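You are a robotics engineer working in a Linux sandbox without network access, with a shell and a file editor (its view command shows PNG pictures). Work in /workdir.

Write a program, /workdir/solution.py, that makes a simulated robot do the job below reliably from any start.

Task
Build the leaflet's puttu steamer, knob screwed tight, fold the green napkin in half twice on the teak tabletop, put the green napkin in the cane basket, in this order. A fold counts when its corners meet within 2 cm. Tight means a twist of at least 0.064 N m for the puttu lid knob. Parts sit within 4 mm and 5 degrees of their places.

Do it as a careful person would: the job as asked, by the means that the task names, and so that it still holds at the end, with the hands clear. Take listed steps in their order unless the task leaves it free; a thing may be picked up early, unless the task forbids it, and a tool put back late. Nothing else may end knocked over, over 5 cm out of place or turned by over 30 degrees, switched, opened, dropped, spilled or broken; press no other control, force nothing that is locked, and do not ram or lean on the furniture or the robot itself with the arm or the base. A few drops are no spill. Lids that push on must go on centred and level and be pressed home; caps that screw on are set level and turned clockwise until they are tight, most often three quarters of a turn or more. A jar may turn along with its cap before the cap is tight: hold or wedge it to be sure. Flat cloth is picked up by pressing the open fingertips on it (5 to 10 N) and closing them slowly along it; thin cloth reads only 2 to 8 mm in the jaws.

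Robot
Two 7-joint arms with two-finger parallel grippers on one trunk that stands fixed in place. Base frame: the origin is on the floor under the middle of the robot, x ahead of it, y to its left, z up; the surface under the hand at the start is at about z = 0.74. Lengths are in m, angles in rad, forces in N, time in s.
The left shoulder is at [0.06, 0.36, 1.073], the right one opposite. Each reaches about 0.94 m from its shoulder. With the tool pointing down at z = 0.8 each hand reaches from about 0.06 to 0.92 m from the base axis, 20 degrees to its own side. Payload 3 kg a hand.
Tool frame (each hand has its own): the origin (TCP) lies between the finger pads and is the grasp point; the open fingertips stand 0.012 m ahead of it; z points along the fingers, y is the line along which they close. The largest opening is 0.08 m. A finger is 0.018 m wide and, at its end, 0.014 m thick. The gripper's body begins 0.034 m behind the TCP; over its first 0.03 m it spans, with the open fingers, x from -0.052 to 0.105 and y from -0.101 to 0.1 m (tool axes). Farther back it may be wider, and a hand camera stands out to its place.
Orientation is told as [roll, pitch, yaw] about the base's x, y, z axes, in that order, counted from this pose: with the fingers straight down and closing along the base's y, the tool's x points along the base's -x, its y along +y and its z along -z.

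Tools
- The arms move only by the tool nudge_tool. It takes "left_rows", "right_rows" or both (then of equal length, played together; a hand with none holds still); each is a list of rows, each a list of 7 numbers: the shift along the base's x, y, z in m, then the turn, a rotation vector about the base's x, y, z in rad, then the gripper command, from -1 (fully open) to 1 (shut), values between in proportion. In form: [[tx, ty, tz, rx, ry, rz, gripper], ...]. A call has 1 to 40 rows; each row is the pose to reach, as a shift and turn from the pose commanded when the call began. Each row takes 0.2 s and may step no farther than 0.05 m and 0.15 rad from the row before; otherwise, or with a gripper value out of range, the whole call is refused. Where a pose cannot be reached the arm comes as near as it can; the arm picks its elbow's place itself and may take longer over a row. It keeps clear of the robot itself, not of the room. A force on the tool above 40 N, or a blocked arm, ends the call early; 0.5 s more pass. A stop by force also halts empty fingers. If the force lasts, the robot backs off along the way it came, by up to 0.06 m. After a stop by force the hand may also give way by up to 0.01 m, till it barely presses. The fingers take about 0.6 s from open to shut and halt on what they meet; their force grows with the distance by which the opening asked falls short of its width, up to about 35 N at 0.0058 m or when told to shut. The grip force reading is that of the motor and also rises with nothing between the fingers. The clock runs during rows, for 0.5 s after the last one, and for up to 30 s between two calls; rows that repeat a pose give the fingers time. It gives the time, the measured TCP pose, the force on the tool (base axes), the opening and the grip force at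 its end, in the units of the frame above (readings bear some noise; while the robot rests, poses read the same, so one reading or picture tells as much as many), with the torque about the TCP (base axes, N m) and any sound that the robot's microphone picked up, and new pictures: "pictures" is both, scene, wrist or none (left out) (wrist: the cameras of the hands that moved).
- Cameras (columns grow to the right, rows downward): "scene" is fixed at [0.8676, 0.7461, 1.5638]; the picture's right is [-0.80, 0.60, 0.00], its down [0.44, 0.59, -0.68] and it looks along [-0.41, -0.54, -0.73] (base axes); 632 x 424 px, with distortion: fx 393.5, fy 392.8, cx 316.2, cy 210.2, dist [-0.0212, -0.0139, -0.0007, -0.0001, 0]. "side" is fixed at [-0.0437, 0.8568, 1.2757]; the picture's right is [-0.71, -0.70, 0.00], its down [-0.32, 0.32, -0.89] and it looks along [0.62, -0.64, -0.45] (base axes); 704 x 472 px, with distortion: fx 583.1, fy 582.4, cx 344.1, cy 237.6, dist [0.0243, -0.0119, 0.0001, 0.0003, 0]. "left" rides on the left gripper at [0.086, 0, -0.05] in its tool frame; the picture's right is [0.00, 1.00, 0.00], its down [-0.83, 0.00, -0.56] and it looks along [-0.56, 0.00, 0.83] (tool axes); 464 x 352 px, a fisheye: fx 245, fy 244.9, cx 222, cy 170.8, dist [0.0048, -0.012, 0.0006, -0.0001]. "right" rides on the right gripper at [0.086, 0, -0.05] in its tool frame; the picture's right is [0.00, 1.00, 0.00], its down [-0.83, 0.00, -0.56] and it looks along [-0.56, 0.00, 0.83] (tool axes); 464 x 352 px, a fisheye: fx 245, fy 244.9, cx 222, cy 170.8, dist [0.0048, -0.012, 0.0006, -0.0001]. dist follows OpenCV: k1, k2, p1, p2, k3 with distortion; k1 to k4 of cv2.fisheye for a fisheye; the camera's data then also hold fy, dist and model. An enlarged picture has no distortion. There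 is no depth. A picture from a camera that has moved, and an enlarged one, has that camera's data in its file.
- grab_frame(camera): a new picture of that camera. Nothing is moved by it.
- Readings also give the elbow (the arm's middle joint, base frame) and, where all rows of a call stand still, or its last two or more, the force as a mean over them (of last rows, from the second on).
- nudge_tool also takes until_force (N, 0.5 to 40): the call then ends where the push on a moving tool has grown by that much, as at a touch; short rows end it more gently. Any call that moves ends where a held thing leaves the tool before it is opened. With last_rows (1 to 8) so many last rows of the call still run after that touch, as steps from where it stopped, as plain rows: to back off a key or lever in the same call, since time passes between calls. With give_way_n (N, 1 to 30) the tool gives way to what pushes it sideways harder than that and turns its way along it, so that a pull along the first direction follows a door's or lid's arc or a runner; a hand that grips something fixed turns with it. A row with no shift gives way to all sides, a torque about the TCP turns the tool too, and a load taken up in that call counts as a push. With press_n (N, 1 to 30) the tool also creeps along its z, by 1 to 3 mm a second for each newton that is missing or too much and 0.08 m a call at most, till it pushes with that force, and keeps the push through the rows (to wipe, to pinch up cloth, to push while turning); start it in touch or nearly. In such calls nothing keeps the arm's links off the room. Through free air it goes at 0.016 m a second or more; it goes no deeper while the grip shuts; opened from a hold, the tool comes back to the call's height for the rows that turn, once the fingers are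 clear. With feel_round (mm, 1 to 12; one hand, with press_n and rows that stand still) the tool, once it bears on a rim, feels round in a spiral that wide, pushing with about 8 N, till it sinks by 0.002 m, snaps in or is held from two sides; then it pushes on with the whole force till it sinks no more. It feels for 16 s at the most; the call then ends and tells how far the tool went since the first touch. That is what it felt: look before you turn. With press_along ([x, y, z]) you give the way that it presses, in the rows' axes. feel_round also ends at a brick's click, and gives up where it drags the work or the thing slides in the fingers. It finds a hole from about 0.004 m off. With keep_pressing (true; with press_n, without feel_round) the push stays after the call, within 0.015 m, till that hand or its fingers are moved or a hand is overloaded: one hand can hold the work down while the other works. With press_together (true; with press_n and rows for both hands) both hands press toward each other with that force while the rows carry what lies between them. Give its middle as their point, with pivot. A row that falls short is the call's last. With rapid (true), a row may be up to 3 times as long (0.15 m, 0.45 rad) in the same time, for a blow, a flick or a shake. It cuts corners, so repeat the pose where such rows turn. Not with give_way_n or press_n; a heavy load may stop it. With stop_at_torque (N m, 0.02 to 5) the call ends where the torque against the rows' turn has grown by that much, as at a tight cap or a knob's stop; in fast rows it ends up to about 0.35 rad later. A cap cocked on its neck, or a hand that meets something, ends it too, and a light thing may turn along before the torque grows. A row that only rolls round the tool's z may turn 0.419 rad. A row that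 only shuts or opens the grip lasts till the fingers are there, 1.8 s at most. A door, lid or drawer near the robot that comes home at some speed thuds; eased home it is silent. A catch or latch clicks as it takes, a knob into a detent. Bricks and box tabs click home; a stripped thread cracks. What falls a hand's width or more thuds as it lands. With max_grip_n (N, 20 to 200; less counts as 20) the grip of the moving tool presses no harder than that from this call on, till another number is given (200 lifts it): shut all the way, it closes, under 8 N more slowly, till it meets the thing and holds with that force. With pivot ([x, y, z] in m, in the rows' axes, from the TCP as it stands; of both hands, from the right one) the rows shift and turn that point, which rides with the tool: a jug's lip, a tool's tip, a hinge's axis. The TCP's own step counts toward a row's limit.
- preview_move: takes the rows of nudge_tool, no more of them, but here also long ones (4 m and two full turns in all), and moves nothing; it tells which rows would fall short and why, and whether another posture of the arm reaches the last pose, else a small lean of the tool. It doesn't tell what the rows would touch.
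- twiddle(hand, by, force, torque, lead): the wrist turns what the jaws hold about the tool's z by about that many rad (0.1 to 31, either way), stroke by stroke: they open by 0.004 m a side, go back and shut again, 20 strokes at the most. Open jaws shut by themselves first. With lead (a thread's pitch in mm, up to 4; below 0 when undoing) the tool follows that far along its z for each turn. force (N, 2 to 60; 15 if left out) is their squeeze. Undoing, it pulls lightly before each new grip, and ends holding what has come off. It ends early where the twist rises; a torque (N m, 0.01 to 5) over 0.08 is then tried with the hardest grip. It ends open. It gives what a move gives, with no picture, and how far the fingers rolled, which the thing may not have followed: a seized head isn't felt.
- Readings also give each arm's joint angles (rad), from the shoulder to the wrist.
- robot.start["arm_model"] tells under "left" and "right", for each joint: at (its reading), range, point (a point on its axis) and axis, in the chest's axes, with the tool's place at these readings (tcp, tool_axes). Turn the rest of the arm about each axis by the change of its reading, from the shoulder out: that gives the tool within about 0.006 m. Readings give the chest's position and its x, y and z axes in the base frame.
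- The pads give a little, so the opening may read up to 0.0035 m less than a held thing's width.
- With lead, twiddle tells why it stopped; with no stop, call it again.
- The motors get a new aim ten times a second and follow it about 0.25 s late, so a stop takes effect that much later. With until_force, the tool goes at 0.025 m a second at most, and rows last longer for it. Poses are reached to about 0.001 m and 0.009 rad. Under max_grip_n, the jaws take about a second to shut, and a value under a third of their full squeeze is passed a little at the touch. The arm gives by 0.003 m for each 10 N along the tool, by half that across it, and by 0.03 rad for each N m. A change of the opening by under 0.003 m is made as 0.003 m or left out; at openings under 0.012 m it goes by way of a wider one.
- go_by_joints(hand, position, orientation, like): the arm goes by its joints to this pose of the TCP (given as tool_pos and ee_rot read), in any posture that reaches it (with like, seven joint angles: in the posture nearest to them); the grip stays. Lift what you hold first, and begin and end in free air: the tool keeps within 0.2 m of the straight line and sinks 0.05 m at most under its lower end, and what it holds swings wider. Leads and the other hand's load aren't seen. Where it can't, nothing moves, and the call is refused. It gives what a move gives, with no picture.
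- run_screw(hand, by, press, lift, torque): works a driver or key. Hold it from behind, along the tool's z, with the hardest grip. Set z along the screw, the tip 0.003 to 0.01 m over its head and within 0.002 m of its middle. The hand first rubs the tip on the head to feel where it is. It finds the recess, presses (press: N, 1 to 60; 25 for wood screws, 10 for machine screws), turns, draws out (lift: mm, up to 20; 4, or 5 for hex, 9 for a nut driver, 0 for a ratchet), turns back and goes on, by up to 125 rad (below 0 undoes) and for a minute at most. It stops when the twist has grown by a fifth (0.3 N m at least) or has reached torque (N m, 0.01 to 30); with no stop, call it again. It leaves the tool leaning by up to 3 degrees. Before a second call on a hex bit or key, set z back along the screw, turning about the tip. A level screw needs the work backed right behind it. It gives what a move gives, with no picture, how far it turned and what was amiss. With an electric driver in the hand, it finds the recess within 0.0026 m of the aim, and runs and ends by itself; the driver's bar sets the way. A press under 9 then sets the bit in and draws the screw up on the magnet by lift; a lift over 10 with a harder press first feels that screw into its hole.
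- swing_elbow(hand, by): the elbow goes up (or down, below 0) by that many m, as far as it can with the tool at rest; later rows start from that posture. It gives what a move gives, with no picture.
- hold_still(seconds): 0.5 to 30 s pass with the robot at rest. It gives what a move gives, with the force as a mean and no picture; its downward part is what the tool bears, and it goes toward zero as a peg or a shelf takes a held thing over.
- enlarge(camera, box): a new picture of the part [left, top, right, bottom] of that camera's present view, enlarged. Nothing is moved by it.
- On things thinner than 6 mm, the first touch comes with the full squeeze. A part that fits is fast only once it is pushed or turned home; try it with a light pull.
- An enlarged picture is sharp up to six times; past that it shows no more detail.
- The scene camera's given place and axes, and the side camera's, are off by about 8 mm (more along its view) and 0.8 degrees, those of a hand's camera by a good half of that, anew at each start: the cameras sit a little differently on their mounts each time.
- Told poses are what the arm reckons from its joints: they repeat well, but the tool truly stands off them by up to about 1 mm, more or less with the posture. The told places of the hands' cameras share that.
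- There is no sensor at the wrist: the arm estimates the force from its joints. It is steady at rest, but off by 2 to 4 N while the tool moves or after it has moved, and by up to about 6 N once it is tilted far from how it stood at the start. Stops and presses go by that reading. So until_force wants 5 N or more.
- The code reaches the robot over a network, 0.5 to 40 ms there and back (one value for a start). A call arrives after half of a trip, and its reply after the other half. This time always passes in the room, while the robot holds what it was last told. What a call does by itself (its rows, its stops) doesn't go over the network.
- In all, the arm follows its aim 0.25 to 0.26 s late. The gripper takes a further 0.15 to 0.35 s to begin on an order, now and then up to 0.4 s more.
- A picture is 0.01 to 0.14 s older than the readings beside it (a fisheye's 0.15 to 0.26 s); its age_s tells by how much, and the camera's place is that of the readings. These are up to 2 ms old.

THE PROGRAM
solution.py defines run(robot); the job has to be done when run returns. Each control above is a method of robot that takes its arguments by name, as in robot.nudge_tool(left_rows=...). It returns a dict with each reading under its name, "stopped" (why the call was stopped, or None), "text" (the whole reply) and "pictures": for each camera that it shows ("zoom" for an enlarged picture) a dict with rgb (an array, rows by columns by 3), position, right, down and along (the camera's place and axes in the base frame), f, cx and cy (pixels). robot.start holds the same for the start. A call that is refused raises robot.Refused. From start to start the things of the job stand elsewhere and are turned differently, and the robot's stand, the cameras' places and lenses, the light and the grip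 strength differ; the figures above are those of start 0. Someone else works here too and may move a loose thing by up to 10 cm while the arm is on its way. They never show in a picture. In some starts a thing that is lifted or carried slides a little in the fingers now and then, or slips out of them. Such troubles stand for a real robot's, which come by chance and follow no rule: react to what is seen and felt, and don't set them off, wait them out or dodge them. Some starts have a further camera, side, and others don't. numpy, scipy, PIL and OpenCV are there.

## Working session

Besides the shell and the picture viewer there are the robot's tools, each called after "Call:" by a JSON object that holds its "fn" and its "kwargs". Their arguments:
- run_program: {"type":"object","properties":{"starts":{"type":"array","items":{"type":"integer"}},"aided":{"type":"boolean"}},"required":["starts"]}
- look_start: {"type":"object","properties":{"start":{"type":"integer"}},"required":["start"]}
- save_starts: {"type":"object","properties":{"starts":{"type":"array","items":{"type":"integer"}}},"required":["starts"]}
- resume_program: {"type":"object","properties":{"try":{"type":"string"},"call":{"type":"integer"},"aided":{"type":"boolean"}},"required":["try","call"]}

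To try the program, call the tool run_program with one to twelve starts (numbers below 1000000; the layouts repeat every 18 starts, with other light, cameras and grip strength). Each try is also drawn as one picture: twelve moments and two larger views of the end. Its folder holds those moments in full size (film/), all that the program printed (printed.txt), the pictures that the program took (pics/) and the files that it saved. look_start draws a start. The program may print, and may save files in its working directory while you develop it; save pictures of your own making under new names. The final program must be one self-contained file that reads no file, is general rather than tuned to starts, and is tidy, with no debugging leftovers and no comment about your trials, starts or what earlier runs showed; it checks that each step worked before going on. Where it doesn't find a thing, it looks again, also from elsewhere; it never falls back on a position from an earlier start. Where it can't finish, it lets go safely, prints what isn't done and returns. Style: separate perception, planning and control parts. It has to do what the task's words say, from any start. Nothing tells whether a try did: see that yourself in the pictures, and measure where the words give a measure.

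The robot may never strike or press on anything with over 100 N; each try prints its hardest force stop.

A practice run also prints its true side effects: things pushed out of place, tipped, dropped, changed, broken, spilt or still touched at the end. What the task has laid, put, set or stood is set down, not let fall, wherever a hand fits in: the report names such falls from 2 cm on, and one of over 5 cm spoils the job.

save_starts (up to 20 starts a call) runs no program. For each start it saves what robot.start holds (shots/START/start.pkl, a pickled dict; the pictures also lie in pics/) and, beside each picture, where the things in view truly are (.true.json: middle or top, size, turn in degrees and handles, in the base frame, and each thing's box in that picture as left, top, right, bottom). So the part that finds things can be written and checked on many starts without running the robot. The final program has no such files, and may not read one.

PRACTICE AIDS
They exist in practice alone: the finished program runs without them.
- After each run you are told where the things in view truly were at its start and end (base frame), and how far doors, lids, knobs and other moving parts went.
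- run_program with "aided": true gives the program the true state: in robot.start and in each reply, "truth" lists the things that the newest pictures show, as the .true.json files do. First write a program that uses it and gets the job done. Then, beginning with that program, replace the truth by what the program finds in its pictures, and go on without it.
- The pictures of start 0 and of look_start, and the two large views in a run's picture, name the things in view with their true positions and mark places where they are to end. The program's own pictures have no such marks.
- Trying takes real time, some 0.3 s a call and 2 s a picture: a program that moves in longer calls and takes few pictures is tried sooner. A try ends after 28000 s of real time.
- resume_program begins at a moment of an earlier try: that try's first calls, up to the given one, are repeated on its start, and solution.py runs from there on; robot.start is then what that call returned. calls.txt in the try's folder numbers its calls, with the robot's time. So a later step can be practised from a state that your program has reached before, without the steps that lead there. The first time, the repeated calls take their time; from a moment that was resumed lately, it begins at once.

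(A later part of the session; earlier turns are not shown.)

```bash
cd /workdir; cat src/42_clearance.py src/60_rig.py src/62_pilot.py
```

```text
# ---------------------------------------------------------------------------
# Planning: room for the hand and the arm
# ---------------------------------------------------------------------------

ARM_BALLS = 8


def hand_boxes(opening):
    """The gripper as boxes (low corner, high corner) in the tool frame; the four of the fingers come first."""
    half = opening / 2
    boxes = []
    for side in (-1, 1):
        boxes.append([(-0.009, side * half, -0.008), (0.009, side * (half + 0.014), FINGERTIP)])
        boxes.append([(-0.011, side * half, -0.034), (0.011, side * (half + 0.027), -0.008)])
    boxes += [[(-0.03, -0.102, -0.11), (0.03, 0.102, -0.034)], [(-0.053, -0.04, -0.11), (0.107, 0.04, -0.034)],
              [(-0.06, -0.06, -0.25), (0.06, 0.06, -0.11)]]
    return np.sort(np.array(boxes), axis=1)


def hand_clearance(poses, boxes, points, most=0.03):
    """For each pose, the least distance from the boxes to the points."""
    room = np.full(len(poses), most)
    middles, halves = boxes.mean(axis=1).astype(np.float32), (np.diff(boxes, axis=1)[:, 0] / 2).astype(np.float32)
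    for i, pose in enumerate(poses):
        local = ((points - pose.p) @ pose.R).astype(np.float32)
        local = local[((local > boxes[:, 0].min(axis=0) - most) & (local < boxes[:, 1].max(axis=0) + most)).all(axis=1)]
        if len(local):
            outside = np.abs(local[:, None] - middles) - halves
            room[i] = min(most, (norm(np.maximum(outside, 0)) + np.minimum(outside.max(axis=2), 0)).min())
    return room


def arm_balls(arm, joints):
    """The arm from the elbow to the fingers as balls, the hand's last: centres for each row of joint angles, and radii."""
    p, R, points, axes = arm.forward(joints)
    elbow, wrist, side = points[:, 3], points[:, 4], axes[:, 5]
    balls = [(wrist + share * (elbow - wrist), 0.075) for share in (0.25, 0.5, 0.75, 1.0)]
    balls += [(wrist + way * side, 0.062) for way in (-0.05, 0.05)]
    balls += [(p + R @ vec(*place), radius) for *place, radius in (
        (0, 0, -0.24, 0.055), (0, 0, -0.18, 0.055), (0, 0.035, -0.125, 0.05), (0, -0.035, -0.125, 0.05),
        (0, 0, -0.07, 0.038), (0, 0.07, -0.07, 0.038), (0, -0.07, -0.07, 0.038), (0.086, 0, -0.055, 0.026),
        (0, 0.03, -0.012, 0.022), (0, -0.03, -0.012, 0.022))]
    return np.stack([centre for centre, _ in balls], axis=1), np.array([radius for _, radius in balls])


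def gap_between(first, second):
    """The least gap between two sets of balls, row by row."""
    (a, a_radii), (b, b_radii) = first, second
    return (norm(a[:, :, None] - b[:, None]) - a_radii[:, None] - b_radii).min(axis=(1, 2))


class Space:
    """Judges hand poses by their ease: 1 where there is room to spare, below 0 where the pose cannot be taken."""

    def __init__(self, arms, room, without=()):
        self.arms, self.room = arms, room
        self.points = room.obstacles(without)
        self.tree = cKDTree(self.points)

    def parked(self, hand):
        return Pose(vec(0.4, 0.55, 1.13) if hand == "left" else vec(0.38, self.room.ends[0] + 0.18, 1.05), pointing_down())

    def hand_room(self, poses, opening, most=0.03):
        boxes = hand_boxes(opening)
        corners = np.array([corner for box in boxes[4:] for corner in itertools.product(*box.T)])
        corners = np.array([pose @ corners for pose in poses])
        to_room = np.minimum(corners[..., 2] - self.room.floor(corners), self.room.to_walls(corners) - 0.02).min(axis=1)
        return np.minimum(hand_clearance(poses, boxes, self.points, most), to_room)

    def arm_room(self, hand, joints):
        centres, radii = arm_balls(self.arms[hand], joints)
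        to_things = np.minimum(self.tree.query(centres, distance_upper_bound=0.15)[0], centres[..., 2] - TABLE)
        return (np.minimum(self.room.to_walls(centres), to_things) - radii)[:, :ARM_BALLS].min(axis=1)

    def ease(self, hand, poses, opening, berth=0.012):
        """The ease of each pose, and the joint angles for it."""
        joints, margin = self.arms[hand].solve(poses)
        ease = np.minimum((margin - 0.02) / 0.15, self.arm_room(hand, joints) / 0.03).clip(None, 1)
        open_ones = np.flatnonzero(ease > 0)
        if len(open_ones):
            room = self.hand_room([poses[i] for i in open_ones], opening, berth + 0.002)
            ease[open_ones] = np.minimum(ease[open_ones], (room - 0.002) / berth)
        return ease, joints

    def mutual_ease(self, joints, most=1):
        """The ease that the two arms leave each other, for rows of joint angles {hand: rows}."""
        return ((gap_between(*(arm_balls(self.arms[hand], joints[hand]) for hand in HANDS)) + 0.04) / 0.05).clip(None, most)

    def lone_ease(self, hand, poses, opening, berth=0.012):
        """As ease, while the other hand is parked."""
        ease, joints = self.ease(hand, poses, opening, berth)
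        idle = self.arms[other(hand)].solve([self.parked(other(hand))])[0]
        return np.minimum(ease, 2 * self.mutual_ease({hand: joints, other(hand): idle}, 2) - 2), joints

    def path_ease(self, paths, opening):
        """The least ease along the paths {hand: poses}, which are to be followed without a change of posture."""
        solved = {hand: (self.ease if len(paths) == 2 else self.lone_ease)(hand, path, opening) for hand, path in paths.items()}
        joints = {hand: rows for hand, (_, rows) in solved.items()}
        if max(np.abs(np.diff(rows, axis=0)).max() for rows in joints.values()) > 1.5:
            return -1.0
        return min([ease.min() for ease, _ in solved.values()] + ([self.mutual_ease(joints).min()] if len(paths) == 2 else []))

    def relaxed(self, hand, pose, least_lean=0.0):
        """The pose leaned so that the wrist is within easy reach and before the shelf; the higher the hand, the more it may lean."""
        shoulder = self.arms[hand].shoulder
        outward = level(pose.p - shoulder)
        wrist = shoulder + unit(outward) * np.clip(norm(outward), 0.36, 0.7 - 0.35 * max(0.0, pose.p[2] - 1.0))
        if pose.p[2] > SHELF_UNDERSIDE - 0.42:
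            wrist[0] = min(wrist[0], self.room.front + SHELF_SETBACK - 0.14)
        lean = level(pose.p - wrist) / 0.22
        most = np.clip(4 * (pose.p[2] - TABLE - 0.04), least_lean, 0.55)
        return pose.nudged(np.r_[0, 0, 0, np.cross(unit(lean), UP) * min(norm(lean), most)])

    def lifted(self, hand, pose, height):
        """The pose raised to at least that height, and kept off the shoulder, where the arm could not fold enough."""
        rise = max(0.0, height - pose.p[2])
        outward = level(pose.p - 0.2 * pose.axis - self.arms[hand].shoulder)
        return pose.shifted(UP * rise + unit(outward) * np.clip(0.33 - norm(outward), 0, rise / 2))

    def is_short_way(self, hand, start, goal, joints):
        """Whether the hand can go straight to a near goal with room to spare, and the arm's posture has not strayed."""
        if norm(goal.p - start.p) > 0.2 or norm(turn_vector(goal.R @ start.R.T)) > 2.2:
            return False
        ease, angles = self.lone_ease(hand, [start.blend(goal, share) for share in np.linspace(0, 1, 12)], FULL_OPENING, 0.02)
        return ease[1:-1].min() > 0.5 and np.abs(np.diff(np.r_[[joints], angles], axis=0)).max() < 0.4

    def route(self, hand, start, goal, opening):
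        """The lowest poses over start and goal between which the arm can swing by its joints."""
        arm, routes = self.arms[hand], []
        for height in np.arange(0.88, 1.2, 0.06):
            ends = [self.lifted(hand, pose, height) for pose in (start, goal)]
            joints, margins = arm.solve(ends)
            between = np.linspace(*joints, 14)[1:-1]
            poses = [Pose(p, R) for p, R in zip(*arm.forward(between)[:2])]
            room = min(self.arm_room(hand, between).min(), self.hand_room(poses, opening, 0.05).min())
            routes.append((min(room, 0.04) - (margins[1] < 0) - 0.5 * (margins[0] < 0), ends))
            if routes[-1][0] >= 0.04:
                break
        return max(routes, key=lambda route: route[0])[1]


# ---------------------------------------------------------------------------
# Planning: where to look from
# ---------------------------------------------------------------------------

LOOKER = "left"
ALL_ROUND = np.arange(24) * np.pi / 12


def viewpoint(point, distance, yaw, elevation, above_axis=0.2):
    """The tool pose from which the hand camera sees the point a little above its axis, clear of the fingers."""
    R = turn(UP * yaw) @ turn(vec(0, elevation - np.pi / 2 + CAMERA_SLANT - above_axis, 0)) @ FINGERS_DOWN
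    sight = vec(-np.sin(CAMERA_SLANT - above_axis), 0, np.cos(CAMERA_SLANT - above_axis))
    return Pose(point - R @ (distance * sight + CAMERA_MOUNT), R)


def sight_angles(tool, points):
    """The angles (to the right, downward) at which the hand camera sees the points."""
    local = (tool.inverse() @ points - CAMERA_MOUNT) @ turn(vec(0, -CAMERA_SLANT, 0))
    off_axis = np.arctan2(norm(local[:, :2]), local[:, 2])
    return unit(local[:, 1::-1] * (1, -1)) * off_axis[:, None]


def share_in_sight(tool, points):
    right, down = sight_angles(tool, points).T
    return np.mean((np.abs(right) < 0.85) & (down > -0.67) & (down < 0.28))


def plan_look(space, joints, points, distances, elevations, yaws):
    """The easiest pose from which the looking hand sees the points; joints are its present angles."""
    middle = (points.min(axis=0) + points.max(axis=0)) / 2
    options = list(itertools.product(enumerate(distances), enumerate(elevations), yaws))
    poses = [viewpoint(middle, distance, yaw, elevation) for (_, distance), (_, elevation), yaw in options]
    if not poses:
        raise StepFailed("there is no side left from which to look")
    ease, angles = space.lone_ease(LOOKER, poses, FULL_OPENING, 0.025)
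    ranks = np.array([first + second for (first, _), (second, _), _ in options])
    shown = np.array([share_in_sight(pose, points) for pose in poses])
    score = np.where(ease > 0, np.minimum(ease, 0.7) + 3 * shown - 0.1 * ranks - 0.03 * np.abs(angles - joints).max(axis=1), -np.inf)
    if not np.isfinite(score.max()):
        raise StepFailed(f"there is no place from which to look at {np.round(middle, 2)}")
    return poses[np.argmax(score)]


# ---------------------------------------------------------------------------
# Control: the robot's calls
# ---------------------------------------------------------------------------

ROW_TIME = 0.2
MAX_ROWS = 40


class Rig:
    """The robot with its latest readings, moved by absolute poses."""

    def __init__(self, robot):
        self.robot = robot
        self.readings = dict(robot.start)
        chest = Pose(np.array(self.readings["chest position"]), np.array(self.readings["chest axes"]).T)
        self.arms = {hand: ArmModel(robot.start["arm_model"][hand], chest) for hand in HANDS}
        self.opening = {hand: FULL_OPENING if self.width(hand) > 0.02 else 0.0 for hand in HANDS}

    def call(self, control, **arguments):
        try:
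            reply = getattr(self.robot, control)(**arguments)
        except self.robot.Refused as refusal:
            raise StepFailed(f"{control} was refused: {refusal}") from refusal
        self.readings.update(reply)
        return reply

    def pose(self, hand):
        axes = Rotation.from_euler("xyz", self.readings[hand + "_ee_rot"]).as_matrix() @ FINGERS_DOWN
        return Pose(np.array(self.readings[hand + "_tool_pos"]), axes)

    def joints(self, hand):
        return np.array(self.readings[hand + "_joint angles"])

    def width(self, hand):
        return self.readings[hand + "_grip_width"]

    def force(self, hand):
        return np.array(self.readings[hand + "_wrist_force"])

    def wait(self, seconds):
        self.call("hold_still", seconds=seconds)

    def play(self, steps, go_on=False, **options):
        """Play {hand: [(pose, opening), ...]} and give the last reply; with go_on, a loss of what is held does not end it."""
        total, done = len(next(iter(steps.values()))), 0
        while True:
            rows = {}
            for hand, row_goals in steps.items():
                start = self.pose(hand)
                rows[hand] = np.array([np.r_[pose.p - start.p, turn_vector(pose.R @ start.R.T), 1 - 2 * opening / FULL_OPENING]
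                                       for pose, opening in row_goals[done:done + MAX_ROWS]])
                if done and norm(rows[hand][0, :3]) > 0.045:
                    return self.play({hand: [(self.pose(hand).blend(goals[done][0], 0.5), goals[done][1]), *goals[done:]]
                                      for hand, goals in steps.items()}, go_on, **options)
            turned = np.max([norm(r[:, 3:6]) for r in rows.values()], axis=0)
            count = int(np.argmax(turned > 2.8)) or len(turned)
            reply = self.call("nudge_tool", **{hand + "_rows": r[:count].tolist() for hand, r in rows.items()}, **options)
            lost = go_on and re.search(r"row (\d+).*left the tool", reply["stopped"] or "")
            done += int(lost[1]) if lost else count
            for hand, row_goals in steps.items():
                self.opening[hand] = row_goals[done - 1][1]
            if lost:
                reply["stopped"] = None
            if done == total or reply["stopped"] or "out of reach" in reply["text"]:
                return reply

    def follow(self, paths, speed=0.2, spin=0.6, rest=0, **options):
        """Take the hands through their waypoints {hand: [pose, ...]} together."""
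        steps = {hand: [] for hand in paths}
        legs = {hand: list(itertools.pairwise([self.pose(hand), *path])) for hand, path in paths.items()}
        for leg in zip(*legs.values()):
            seconds = max(max(norm(b.p - a.p) / speed, norm(turn_vector(b.R @ a.R.T)) / spin) for a, b in leg)
            count = max(1, int(np.ceil(seconds / ROW_TIME - 0.1)))
            for hand, (a, b) in zip(paths, leg):
                steps[hand] += [(a.blend(b, (i + 1) / count), self.opening[hand]) for i in range(count)]
        return self.play({hand: rows + rows[-1:] * rest for hand, rows in steps.items()}, **options)

    def glide(self, paths, within=0.003, **options):
        """As follow, but the hands have to arrive; a small miss is corrected."""
        for _ in range(3):
            reply = self.follow(paths, **options)
            paths = {hand: path[-1:] for hand, path in paths.items()}
            miss = max(max(norm(self.pose(hand).p - goal.p), 0.06 * norm(turn_vector(self.pose(hand).R @ goal.R.T)))
                       for hand, (goal,) in paths.items())
            if reply["stopped"] or miss < within or "out of reach" in reply["text"]:
                break
        if reply["stopped"] or miss > 0.006:
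            raise StepFailed(f"a hand did not get to its place ({reply['stopped'] or 'out of reach'})")

    def move(self, hand, *path, **options):
        return self.glide({hand: path}, **options)

    def swing(self, hand, pose):
        """Go to a pose in free air, by the joints where the arm has to change its posture."""
        joints, margin = (x[0] for x in self.arms[hand].solve([pose]))
        if margin < 0:
            raise StepFailed(f"the {hand} hand cannot reach {np.round(pose.p, 2)}")
        angles = Rotation.from_matrix(pose.R @ FINGERS_DOWN).as_euler("xyz")
        self.call("go_by_joints", hand=hand, position=pose.p.tolist(), orientation=angles.tolist(), like=joints.tolist())

    def jaws(self, hands, *openings, **options):
        """Take the fingers of the hands through the openings."""
        return self.play({hand: [(self.pose(hand), opening) for opening in openings] for hand in hands}, go_on=True, **options)


# ---------------------------------------------------------------------------
# Control: moving about the room and looking
# ---------------------------------------------------------------------------

class Pilot:
    """Takes the hands from place to place and keeps the picture of the room."""

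    def __init__(self, robot):
        self.rig, self.room, self.mount = Rig(robot), Room(), Mount()

    def space(self, without=()):
        return Space(self.rig.arms, self.room, without)

    def travel(self, hand, goal):
        """Go to the goal, straight if it is near and the way is free, else over everything and down on it from above."""
        rig, space = self.rig, self.space()
        if space.is_short_way(hand, rig.pose(hand), goal, rig.joints(hand)):
            rig.move(hand, goal, spin=0.7)
            return
        up, over = space.route(hand, rig.pose(hand), goal, rig.opening[hand])
        if norm(up.p - rig.pose(hand).p) > 0.005:
            rig.follow({hand: [up]})
        try:
            rig.swing(hand, over)
        except StepFailed:
            rig.swing(hand, space.parked(hand))
            rig.swing(hand, over)
        if norm(goal.p - rig.pose(hand).p) > 0.004:
            rig.move(hand, goal)

    def park(self, hand):
        place = self.space().parked(hand)
        if norm(self.rig.pose(hand).p - place.p) > 0.05:
            self.travel(hand, place)

    def lens(self):
        return self.rig.call("grab_frame", camera=LOOKER)["pictures"][LOOKER]

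    def picture(self, points=None, margin=0.0):
        """A picture from the looking hand, enlarged round the points if any are given."""
        rig = self.rig
        tool, opening = rig.pose(LOOKER), rig.width(LOOKER)
        if points is None:
            return View(rig.call("grab_frame", camera=LOOKER)["pictures"][LOOKER], tool, opening, self.mount)
        pixels = vec(self.lens["cx"], self.lens["cy"]) + self.lens["f"] * sight_angles(tool, points)
        border = self.lens["f"] * margin / norm(points.mean(axis=0) - tool @ CAMERA_MOUNT)
        box = np.array([pixels.min(axis=0) - border, pixels.max(axis=0) + border]).clip(0, self.lens["rgb"].shape[1::-1])
        return View(rig.call("enlarge", camera=LOOKER, box=box.astype(int).ravel().tolist())["pictures"]["zoom"], tool, opening, self.mount)

    def look(self, points, margin, distances, elevations, yaws=ALL_ROUND):
        self.park(other(LOOKER))
        self.travel(LOOKER, plan_look(self.space(), self.rig.joints(LOOKER), points, distances, elevations, yaws))
        self.rig.wait(0.5)
        return self.picture(points, margin)

    def look_round(self, points, margin, distances, elevations, count):
        """Pictures of the points from so many sides, as far apart as can be reached, so that the camera's errors cancel."""
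        views = [self.look(points, margin, distances, elevations)]
        for apart in (2.9, 2.3, 1.5, 1.5, 1.0)[2 * (count > 2):]:
            taken = np.array([heading(points.mean(axis=0) - view.told.p) for view in views])
            if len(views) < count:
                with contextlib.suppress(StepFailed):
                    views.append(self.look(points, margin, distances, elevations, ALL_ROUND[np.abs(wrap(ALL_ROUND[:, None] - taken)).min(axis=1) > apart]))
        return views

    def overlook(self):
        """Find the table and its furniture in one picture from high up, and give that picture."""
        self.park(other(LOOKER))
        for aim in (vec(0.56, 0.2, TABLE), vec(0.56, 0.35, TABLE), vec(0.56, 0.05, TABLE)):
            try:
                self.rig.swing(LOOKER, viewpoint(aim, 0.58, np.pi, 1.5, 0.1))
                self.rig.wait(0.5)
                view = self.picture()
                self.mount.cast = colour_cast(view)
                vars(self.room).update(vars(find_room(view)))
                return view
            except StepFailed as trouble:
                print(f"Looking over the table: {trouble}.")
        raise StepFailed("the table with the board and the basket cannot be made out")

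    def survey(self):
        """Find everything, and with the board as a gauge the true place of the hand's camera."""
        room, overview = self.room, self.overlook()
        views = self.look_round(room.board @ (BOARD.corners * (1.15, 1.5, 1)), 0.02, (0.42, 0.38, 0.46), (1.2, 1.35, 1.05), 3)
        board = fit({BOARD: room.board}, [overview, *views], (0.012, 0.008, 0.005, 0.003, 0.002, 0.0015), mount=self.mount)[BOARD]
        vars(room).update(vars(find_room(overview)), board=board, napkin=rough_napkin(overview))
        for part in (POT, LID, NOZZLE, CUP, SIEVE, KNOB):
            pose = find_part(part, views, room)
            if pose is not None:
                room.parts[part] = pose
        room.parts = fit({BOARD: board, **room.parts}, [overview, *views], FINE, mount=self.mount)
        room.board = room.parts.pop(BOARD)
        for part in PARTS:
            if part not in room.parts:
                room.parts[part] = self.search(part)

    def search(self, part):
        """Look for a part ever farther from where it was last seen."""
        room = self.room
        first = room.parts[part].p if part in room.parts else room.board.p
        middles = [first, *sorted((vec(room.front + 0.24, y, TABLE) for y in np.arange(-0.2, room.ends[1] - 0.1, 0.25)), key=lambda p: norm(p - first))]
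        for middle, size in zip(middles, [0.15] + [0.24] * len(middles)):
            pose = find_part(part, self.look_round(middle + ring(size, 0, 8), 0.02, (0.38, 0.43, 0.33), (1.2, 1.35, 1.05), 2), room)
            if pose is not None:
                return pose
        raise StepFailed(f"the {part.name} is nowhere to be seen")

    def inspect(self, part, pose):
        """The part's pose as seen from close by, or None if it is not there."""
        middle = np.array([pose @ (UP * part.height / 2)])
        margin = 0.03 + (0.09 if part.handle else max(part.radius, part.height / 2))
        distances = 0.16 + part.height / 2 + vec(0, 0.03, 0.07, 0.12)
        views = self.look_round(middle, margin, distances, (1.15, 1.0, 1.3), 2)
        pose = find_part(part, views, self.room)
        if part is not KNOB or pose is None:
            return pose
        if right_way_up(pose, views) is None:
            yaws = heading(pose.axis) + np.add.outer((0, np.pi), (0, -0.25, 0.25, -0.45, 0.45)).ravel()
            views.append(self.look(middle, margin, distances, (0.65, 0.8), yaws))
            pose = refine(part, pose, views)[0]
        return right_way_up(pose, views) or pose

    def locate(self, part):
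        """Find the part, wherever it is now, and note its pose."""
        for attempt in range(3):
            if attempt or part not in self.room.parts:
                self.room.parts[part] = self.search(part)
            pose = self.inspect(part, self.room.parts[part])
            if pose is not None:
                self.room.parts[part] = pose
                return pose
        raise StepFailed(f"the {part.name} cannot be made out")
```

```bash
cd /workdir; cat src/46_lays.py src/66_cloth.py
```

```text
# ---------------------------------------------------------------------------
# Planning: hanging the napkin up and laying it down
# ---------------------------------------------------------------------------

PINCH_OPENING = 0.05
TOUCH_HEIGHT = 0.013
NARROWEST_SPAN = 0.134


@dataclass(frozen=True, eq=False)
class Hang:
    """A way to hang the napkin from one or two pinches.

    Each pinch is a level pose with y along the ridge that it raises and x toward the side that is to lead
    when the cloth is laid; of two pinches the first lies on the +y side. Span, length, width and offset (along
    y) are those of the hanging cloth; with slack above 0 the span is uncertain by so much and has to be felt out.
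    """
    pinches: tuple
    span: float
    length: float
    width: float
    slack: float = 0.0
    offset: float = 0.0
    drag: float = 0.05
    lean: float = 0.0
    opening: float = PINCH_OPENING
    parting: float = PINCH_OPENING

    def reversed(self):
        """The same hang with the other face leading."""
        return replace(self, pinches=tuple(pinch @ frame(np.zeros(3), np.pi) for pinch in self.pinches[::-1]), offset=-self.offset)

    @property
    def sides(self):
        return (1, -1) if len(self.pinches) == 2 else (0,)

    @property
    def edge(self):
        if len(self.pinches) == 1:
            return self.pinches[0]
        first, second = self.pinches
        return frame((first.p + second.p) / 2, heading(first.p - second.p) - np.pi / 2)

    @property
    def footprint(self):
        x, y = np.meshgrid(np.linspace(-self.length, 0.015, 9), np.linspace(-0.5, 0.5, 9))
        taper = 1.0 if len(self.pinches) == 2 else np.interp(-x / self.length, (0, 0.6, 1), (0.2, 1, 0.2))
        return np.c_[x.ravel(), (y * taper).ravel() * self.width + self.offset, np.zeros(x.size)]

    @property
    def descent(self):
        """The places of the held edge, in the frame where it ends, as the cloth is drawn out and down."""
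        length, drag = self.length, self.drag
        return np.array([(-length - drag - 0.03, 0, length + 0.055), (-length - drag + 0.01, 0, length), (-0.55 * length - 0.7 * drag, 0, 0.72 * length),
                         (-0.2 * length - 0.4 * drag, 0, 0.36 * length), (0, 0, 0.035), (0, 0, TOUCH_HEIGHT + 0.004)])


@dataclass(frozen=True, eq=False)
class Carry:
    """A hang with its hands {hand: (pinch number, yaw)}, the frame where the held edge ends, and the turn to there."""
    space: Space
    hang: Hang
    grips: dict
    end: Pose = None
    sweep: float = 0.0

    @property
    def picks(self):
        return {hand: self.hang.pinches[i] @ Pose(UP * TOUCH_HEIGHT, pointing_down(yaw)) for hand, (i, yaw) in self.grips.items()}

    def hands(self, edge, span):
        return {hand: self.space.relaxed(hand, edge @ Pose(vec(0, self.hang.sides[i] * span / 2, 0), pointing_down(yaw)), self.hang.lean)
                for hand, (i, yaw) in self.grips.items()}

    def hoist(self, span):
        """The hands' paths from the pinches to where the cloth hangs ready to be laid."""
        edge, top = self.hang.edge, self.end @ self.hang.descent[0]
        clear = at_height(edge.p, max(edge.p[2] + 0.1, top[2] - 0.03))
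        count = int(max(abs(self.sweep) / 0.3, norm(top - clear) / 0.15)) + 1
        stops = [{hand: pick.raised(0.05) for hand, pick in self.picks.items()}, self.hands(Pose((edge.p + 2 * clear) / 3, edge.R), span)]
        stops += [self.hands(frame(clear + share * (top - clear), heading(edge.R[:, 0]) + share * self.sweep), span)
                  for share in np.linspace(0, 1, count + 1)]
        return {hand: [stop[hand] for stop in stops] for hand in self.grips}

    def lay(self, span):
        stops = [self.hands(Pose(self.end @ place, self.end.R), span) for place in self.hang.descent]
        return {hand: [stop[hand] for stop in stops] for hand in self.grips}


def on_floor(room, point, angle):
    return frame(at_height(point, room.floor(point)), angle)


def is_even_ground(room, pinch):
    """Whether both fingertips of a pinch bear on one and the same surface."""
    tips = pinch @ np.array(list(itertools.product((-0.042, 0.042), (-0.011, 0.011), (0,))))
    return np.ptp(room.floor(tips)) == 0 and room.is_open_table(pinch.p, 0.012)


def table_lays(hang, room, on_teak):
    """Frames where the held edge may end so that the cloth lies free on the table, with a merit for each."""
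    lane = room.basket.p[1] + (room.board.p[1] - room.basket.p[1]) / 2
    x, y, angles = (grid.ravel() for grid in np.meshgrid(room.front + np.arange(0.1, 0.36, 0.015), lane + np.arange(-0.15, 0.35, 0.02),
                                                         np.arange(48) * np.pi / 24))
    turns = turn(np.outer(angles, UP))
    ends = np.c_[x, y, np.full(len(x), TABLE)] + turns[:, :, 0] * hang.length / 2
    rim = hang.footprint[np.pad(np.zeros((7, 7), bool), 1, constant_values=True).ravel()]
    covered = ends[:, None] + rim @ turns.transpose(0, 2, 1)
    free = room.is_open_table(covered, 0.008).all(axis=1) & ~room.in_basket(covered, 0.008).any(axis=1)
    for pose in room.parts.values():
        free &= norm((covered - pose.p)[..., :2]).min(axis=1) > 0.09
    ends, turns, covered = ends[free], turns[free], covered[free]
    swept = covered - turns[:, None, :, 0] * hang.drag
    merit = -3 * room.on_board(covered, 0.02).mean(axis=1) - 3 * room.in_basket(swept, 0.01).mean(axis=1)
    merit -= 0.3 * room.in_basket(covered, 0.03).any(axis=1) + 0.3 * ~room.is_open_table(covered, 0.025).all(axis=1)
    if on_teak:
        merit[room.on_board(covered, 0.012).any(axis=1)] = -np.inf
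    return [(Pose(end, R), value) for end, R, value in zip(ends, turns, merit) if np.isfinite(value)]


def thinned(lays, count):
    """So many of the lays, spread over all headings, the better ones first."""
    groups = {}
    for lay in sorted(lays, key=lambda lay: -lay[1] - 0.3 * np.sin(9973 * lay[0].p.sum())):
        groups.setdefault(round(heading(lay[0].R[:, 0]), 2), []).append(lay)
    return [lay for row in itertools.zip_longest(*groups.values()) for lay in row if lay][:count]


def grip_choices(space, hang):
    """The ways to put the hands on the pinches, with the ease of each."""
    for hands in itertools.permutations(HANDS, len(hang.pinches)):
        for yaws in itertools.product((-np.pi / 2, np.pi / 2), repeat=len(hands)):
            grips = {hand: (i, yaw) for i, (hand, yaw) in enumerate(zip(hands, yaws))}
            inward = sum(side * yaw > 0 for side, yaw in zip(hang.sides, yaws))
            picks = Carry(space, hang, grips).picks
            if len(hands) == 2 and (min(hang.span, norm(picks["left"].p - picks["right"].p)) < NARROWEST_SPAN - 0.002 + 0.07 * inward
                                    or unit(picks["left"].p - picks["right"].p)[1] < -0.3):
                continue
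            ease = space.path_ease({hand: [pick, pick.raised(0.08)] for hand, pick in picks.items()}, hang.opening)
            if ease > 0:
                yield grips, ease


def plan_carry(space, hang, lays, sequel=None):
    """The best way to carry the hang to one of the lays, or None; sequel rates a lay by what is to follow it."""
    if not all(is_even_ground(space.room, pinch) for pinch in hang.pinches):
        return None
    choices = list(grip_choices(space, hang))
    lays = thinned(lays(), 260) if choices else []
    if not lays:
        return None
    ends, merits = [end for end, _ in lays], np.array([merit for _, merit in lays])
    merits = merits + (sequel(ends) if sequel else 0)

    @functools.cache
    def judged(hand, i, yaw):
        alone = Carry(space, hang, {hand: (i, yaw)})
        (low, joints), (high, high_joints) = (space.ease(hand, [alone.hands(Pose(end @ place, end.R), hang.span)[hand] for end in ends], hang.parting)
                                              for place in (UP * TOUCH_HEIGHT, hang.descent[0]))
        return np.minimum(low, high), joints, high_joints

    ranked = []
    for grips, pick_ease in choices:
        rated = {hand: judged(hand, *grip) for hand, grip in grips.items()}
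        ease = np.min([values[0] for values in rated.values()], axis=0)
        if len(grips) == 2:
            ease = np.minimum(ease, space.mutual_ease({hand: values[1] for hand, values in rated.items()}))
        hand, pick = next(iter(Carry(space, hang, grips).picks.items()))
        arm = space.arms[hand]
        rough = arm.yaw(rated[hand][2]) - arm.yaw(arm.solve([pick])[0])
        for i in np.flatnonzero((ease > 0) & np.isfinite(merits)):
            sweep = rough[i] + wrap(heading(ends[i].R[:, 0]) - heading(hang.edge.R[:, 0]) - rough[i])
            ranked.append((merits[i] + ease[i] + pick_ease - 0.1 * abs(sweep), Carry(space, hang, grips, ends[i], sweep)))
    for _, carry in sorted(ranked, key=lambda entry: -entry[0])[:25]:
        hoist, lay = carry.hoist(hang.span), carry.lay(hang.span)
        if space.path_ease({hand: hoist[hand] + lay[hand] for hand in carry.grips}, 0.0) > 0:
            return carry
    return None


def pinch_pair_ease(space, edges, span):
    """For each edge frame, how easily two hands with their cameras outward could pinch its ends."""
    best = np.full(len(edges), -1.0)
    for sides in ((1, -1), (-1, 1)):
        usable = [i for i, edge in enumerate(edges) if sides[0] * edge.R[1, 1] > -0.1]
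        if usable:
            rated = {hand: space.ease(hand, [edges[i] @ Pose(vec(0, side * span / 2, TOUCH_HEIGHT), pointing_down(-side * np.pi / 2)) for i in usable],
                                      PINCH_OPENING) for hand, side in zip(HANDS, sides)}
            ease = np.min([values[0] for values in rated.values()] + [space.mutual_ease({hand: values[1] for hand, values in rated.items()})], axis=0)
            best[usable] = np.maximum(best[usable], ease)
    return best


# ---------------------------------------------------------------------------
# Planning: spreading the napkin
# ---------------------------------------------------------------------------

HEM_INSET, CORNER_INSET = 0.012, 0.010
SLACK = 0.04


def corner_pinch(room, tip, way):
    """The pinch across the hem that leaves the tip anticlockwise (way 1) or clockwise (-1)."""
    along = tip.edges[(1 - way) // 2]
    outward = way * np.cross(along, UP)
    return on_floor(room, tip.p + CORNER_INSET * along - HEM_INSET * outward, heading(outward))


def whole_hem_hangs(napkin, room):
    """Hangs from both ends of a hem, each with a merit."""
    for first, last in itertools.permutations(napkin.tips, 2):
        share = napkin.hem_share(first, last)
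        if 0.28 < norm(last.p - first.p) < 0.375 and share > 0.45 and min(first.likeness, last.likeness) > 0.3:
            pinches = (corner_pinch(room, last, -1), corner_pinch(room, first, 1))
            span = norm(pinches[0].p - pinches[1].p)
            yield first.likeness + last.likeness + share + 3 * span - 0.5, Hang(pinches, span, NAPKIN_SIDE - 0.015, NAPKIN_SIDE, SLACK)


def part_hem_hangs(napkin, room):
    """Hangs from a corner and a second point of its hem, each with a merit."""
    for tip, way in itertools.product(napkin.tips, (1, -1)):
        steps = napkin.hem_length(tip, way)
        if tip.likeness < 0.5 and norm(tip.p - napkin.middle) < 0.2:
            continue
        first = corner_pinch(room, tip, way)
        for back in (0, 15, 35):
            index = tip.index + way * (min(steps, 150) - back)
            outward = np.cross(napkin.tangents[(index - 6 * way) % len(napkin.outline)], UP)
            second = on_floor(room, napkin.run(index, 0) - HEM_INSET * outward, heading(outward))
            span = norm(first.p - second.p)
            width = min(span + 0.14, NAPKIN_SIDE)
            if steps > back and span > NARROWEST_SPAN:
                yield max(tip.likeness, 0.5) + 3 * span, Hang((second, first)[::way], span, NAPKIN_SIDE, width, SLACK, way * (width - span - 0.03) / 2)


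def tip_hangs(napkin, room, last_held):
    """Hangs from one tip, which leave a true corner trailing, each with a merit."""
    for tip in napkin.tips:
        pinch = on_floor(room, tip.p + 0.018 * tip.inward, heading(-tip.inward))
        again = any(norm(level(tip.p - point)) < 0.08 for point in last_held)
        yield 0.3 * tip.likeness + 2.5 * norm(tip.p - napkin.middle) - 0.4 * again, Hang((pinch,), 0.0, 0.48, 0.24, drag=0.03)


def plan_spreading(space, napkin, last_held, shunned):
    """The most promising way to spread the napkin further, with no pinch near the shunned points."""
    hangs = [*whole_hem_hangs(napkin, space.room), *part_hem_hangs(napkin, space.room), *tip_hangs(napkin, space.room, last_held)]
    hangs += [(merit - 0.15, hang.reversed()) for merit, hang in hangs]
    hangs += [(merit - 0.3, replace(hang, lean=0.25)) for merit, hang in hangs]
    for _, hang in sorted(hangs, key=lambda entry: -entry[0]):
        if any(norm(pinch.p - point) < 0.01 for pinch in hang.pinches for point in shunned):
            continue

        def sequel(ends, hang=hang):
            if len(hang.pinches) == 1:
                hems = [[end @ frame(vec(-hang.length + 0.065, side * 0.055, 0), side * np.pi / 4) for end in ends] for side in (1, -1)]
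                return sum(pinch_pair_ease(space, [hem @ frame(np.zeros(3), side * np.pi / 2) for hem in row], 0.17).clip(0, 1)
                           for side, row in zip((1, -1), hems))
            return pinch_pair_ease(space, [end @ frame(vec(0.02 - hang.length, 0, 0), 0) for end in ends], hang.span).clip(0, 1)

        carry = plan_carry(space, hang, functools.partial(table_lays, hang, space.room, False), sequel)
        if carry:
            return carry
    raise StepFailed("no part of the napkin can be taken")


# ---------------------------------------------------------------------------
# Planning: folding the napkin and stowing it
# ---------------------------------------------------------------------------

HALF = NAPKIN_SIDE / 2


def crease_hang(room, first, second, inset, width, drag=0.03):
    """The hang from both ends of the line from first to second, which is to become the leading fold."""
    across = unit(level(first - second))
    pinches = tuple(on_floor(room, end, heading(across) - np.pi / 2) for end in (first - inset * across, second + inset * across))
    return Hang(pinches, norm(pinches[0].p - pinches[1].p), HALF - 0.008, width, drag=drag, parting=0.03)


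def first_feasible(space, hangs, lays, sequel, what):
    for hang in [variant for hang in hangs for variant in (hang, hang.reversed())]:
        carry = plan_carry(space, hang, functools.partial(lays, hang), sequel)
        if carry:
            return carry
    raise StepFailed(f"the hands have no room to {what}")


def plan_first_fold(space, napkin):
    middles = [napkin.middle_between(*hem) for hem in itertools.pairwise(napkin.corners[[0, 1, 2, 3, 0]])]
    hangs = [replace(crease_hang(space.room, middles[i], middles[i + 2], 0.011, NAPKIN_SIDE), span=NAPKIN_SIDE - 0.024) for i in (0, 1)]

    def sequel(ends):
        ease = pinch_pair_ease(space, [end @ frame(vec(0.008 - HALF / 2, 0, 0), np.pi / 2) for end in ends], NARROWEST_SPAN)
        return np.where(ease > 0, 2 * ease, -np.inf)

    return first_feasible(space, hangs, lambda hang: table_lays(hang, space.room, True), sequel, "make the first fold")


def plan_second_fold(space, napkin):
    middle, (length, width) = bounding_rectangle(napkin.outline)
    corners = middle @ (np.array([(1, 1, 0), (-1, 1, 0), (-1, -1, 0), (1, -1, 0)]) * (length / 2, width / 2, 0))
    ends = [napkin.middle_between(*corners[:2]), napkin.middle_between(*corners[2:])]
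    inset = min(0.018, (norm(ends[0] - ends[1]) - NARROWEST_SPAN) / 2)

    def sequel(ends):
        ease = pinch_pair_ease(space, [end @ frame(vec(-0.015, 0, 0), 0) for end in ends], NARROWEST_SPAN)
        return np.where(ease > 0, ease, -np.inf)

    hang = replace(crease_hang(space.room, *ends, inset, HALF), opening=0.056)
    return first_feasible(space, [hang], lambda hang: table_lays(hang, space.room, True), sequel, "make the second fold")


def plan_stowing(space, napkin, fold):
    """The carry that takes the folded napkin by its last fold, which lies toward the x of that frame, into the basket."""
    local = fold.inverse() @ napkin.outline
    ends = [fold @ vec(np.percentile(local[:, 0], 88) - 0.022, side, 0) for side in np.percentile(local[:, 1], (90, 10))]
    inset = min(0.018, (norm(ends[0] - ends[1]) - NARROWEST_SPAN) / 2)
    hang = replace(crease_hang(space.room, *ends, inset, HALF, 0.01), length=HALF - 0.02)
    floor = space.room.basket.raised(BASKET_FLOOR)
    lays = [(floor @ frame(np.zeros(3), quarter * np.pi / 2 + skew) @ frame(vec(reach, side, 0), 0), -2 * abs(skew) - 10 * abs(side) + 10 * reach)
            for quarter in range(4) for skew in (-0.2, -0.1, 0, 0.1, 0.2) for side in (-0.01, 0, 0.01) for reach in (0.065, 0.075)]
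    return first_feasible(space, [hang], lambda hang: lays, None, "put the napkin in the basket")


# ---------------------------------------------------------------------------
# Control: the napkin
# ---------------------------------------------------------------------------

LEAST_CLOTH, MOST_CLOTH = 0.0008, 0.005
MOST_LAYS = 14
FLAT_ENOUGH = 0.45


class Folder:
    """Spreads the napkin, folds it and puts it in the basket."""

    def __init__(self, pilot):
        self.pilot, self.rig, self.room = pilot, pilot.rig, pilot.room

    def look(self):
        """The napkin as it lies now, sought where it was last known to be and then over the whole table."""
        for distance in (0.52, 0.58, 0.62):
            points = self.room.napkin
            self.view = self.pilot.look(points, 0.07, (distance, distance - 0.06), (1.5, 1.35, 1.2))
            try:
                napkin = Napkin(Plan(self.view, points.min(axis=0) - 0.09, points.max(axis=0) + 0.09, TABLE + 0.002), self.room.front)
                self.room.napkin = napkin.outline[::10]
                if napkin.whole:
                    return napkin
            except StepFailed:
                pass
            plan = whole_table(self.pilot.picture())
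            self.room.napkin = plan.outline(napkin_patch(plan))[::10]
        raise StepFailed("the napkin cannot be seen whole")

    def approach(self, picks, opening):
        """Bring the open hands just over their pinches; two hands come in from their own sides."""
        rig, space = self.rig, self.pilot.space()
        if len(picks) == 1:
            self.pilot.park(other(*picks))
        for hand, pick in picks.items():
            aside = vec(0, 1 if hand == "left" else -1, 0) * 0.09 * (len(picks) - 1)
            options = [space.lifted(hand, pick.shifted(aside * share), height) for share in (1, 0.5, 0) for height in (0.93, 1.0, 0.86)]
            self.pilot.travel(hand, options[np.argmax(space.ease(hand, options, FULL_OPENING)[0].clip(None, 0.5))])
        rig.opening.update({hand: opening for hand in picks})
        rig.glide({hand: [pick.raised(0.07)] for hand, pick in picks.items()})

    def pinch(self, picks, opening):
        """Press the fingertips on the cloth and close them."""
        rig = self.rig
        rig.glide({hand: [pick.raised(0.004)] for hand, pick in picks.items()}, speed=0.12)
        rig.jaws(picks, *[opening] * 4, press_n=7)
        rig.jaws(picks, *np.linspace(opening, 0.014, 5)[1:], 0.0, 0.0, press_n=7)
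        for _ in range(3):
            if max(map(rig.width, picks)) > MOST_CLOTH:
                rig.jaws(picks, 0.0, 0.0)
        if not self.holding(picks):
            raise StepFailed("a pinch came up empty")

    def holding(self, hands):
        return all(self.rig.width(hand) > LEAST_CLOTH for hand in hands)

    def draw_taut(self, carry, span):
        """Part the hands till the held edge pulls; gives the span at which it is straight but not strained."""
        widest = carry.lay(min(carry.hang.span + carry.hang.slack, NAPKIN_SIDE - 0.01))
        stopped = self.rig.follow({hand: path[:1] for hand, path in widest.items()}, speed=0.012, until_force=5)["stopped"]
        return max(span, norm(self.rig.pose("left").p - self.rig.pose("right").p) - 0.012 * bool(stopped))

    def let_go(self, hands, opening):
        """Open the fingers and lift them off."""
        rig = self.rig
        rig.jaws(hands, *np.linspace(0.014, opening, 3))
        rig.follow({hand: [rig.pose(hand).raised(0.06)] for hand in hands}, speed=0.1)
        rig.opening.update({hand: FULL_OPENING for hand in hands})
        aside = {hand: vec(0, 0.05 if hand == "left" else -0.05, 0) * (len(hands) - 1) for hand in hands}
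        rig.follow({hand: [rig.pose(hand).shifted(aside[hand] + UP * 0.08)] for hand in hands})

    def put_back(self, trail, stops):
        """Take the hands back down the trail that they came by, from the nearest of its stops."""
        nearest = np.argmin([sum(norm(path[i].p - self.rig.pose(hand).p) for hand, path in trail.items()) for i in range(stops)])
        self.rig.follow({hand: path[max(0, nearest - 1)::-1] for hand, path in trail.items()}, speed=0.12, go_on=True)

    def carry_out(self, carry):
        """Take the napkin up and lay it down as planned; if that fails, it is set down and let go."""
        rig, hang, hands = self.rig, carry.hang, list(carry.grips)
        span = hang.span - (0.015 if hang.slack else 0.0)
        hoist = carry.hoist(span)
        self.approach(carry.picks, hang.opening)
        try:
            self.pinch(carry.picks, hang.opening)
            try:
                rig.glide(hoist, speed=0.18, rest=3, go_on=True)
            except StepFailed:
                self.put_back({hand: [carry.picks[hand].raised(0.015), *path] for hand, path in hoist.items()}, len(hoist[hands[0]]) + 1)
                raise
            self.room.napkin = carry.end @ hang.footprint
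            if hang.slack and self.holding(hands):
                span = self.draw_taut(carry, span)
            rig.glide(carry.lay(span), speed=0.13, go_on=True)
            if not self.holding(hands):
                raise StepFailed("the napkin slipped out of the fingers")
            if hang.parting == hang.opening:
                rig.follow({hand: [rig.pose(hand).raised(-0.005)] for hand in hands}, speed=0.02)
        finally:
            self.let_go(hands, hang.parting)

    def spread(self):
        """Hang the napkin up and lay it out till it lies flat; gives it as it lies then."""
        last_held, shunned = [], []
        for lay in range(MOST_LAYS):
            napkin = self.look()
            if napkin.flatness > FLAT_ENOUGH:
                return napkin
            carry = plan_spreading(self.pilot.space(), napkin, last_held, shunned)
            try:
                self.carry_out(carry)
                last_held, shunned = [self.rig.pose(hand).p for hand in carry.grips], []
            except StepFailed as trouble:
                print(f"Spreading the napkin: {trouble}.")
                shunned += [pinch.p for pinch in carry.hang.pinches]
        raise StepFailed("the napkin could not be spread flat")
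```

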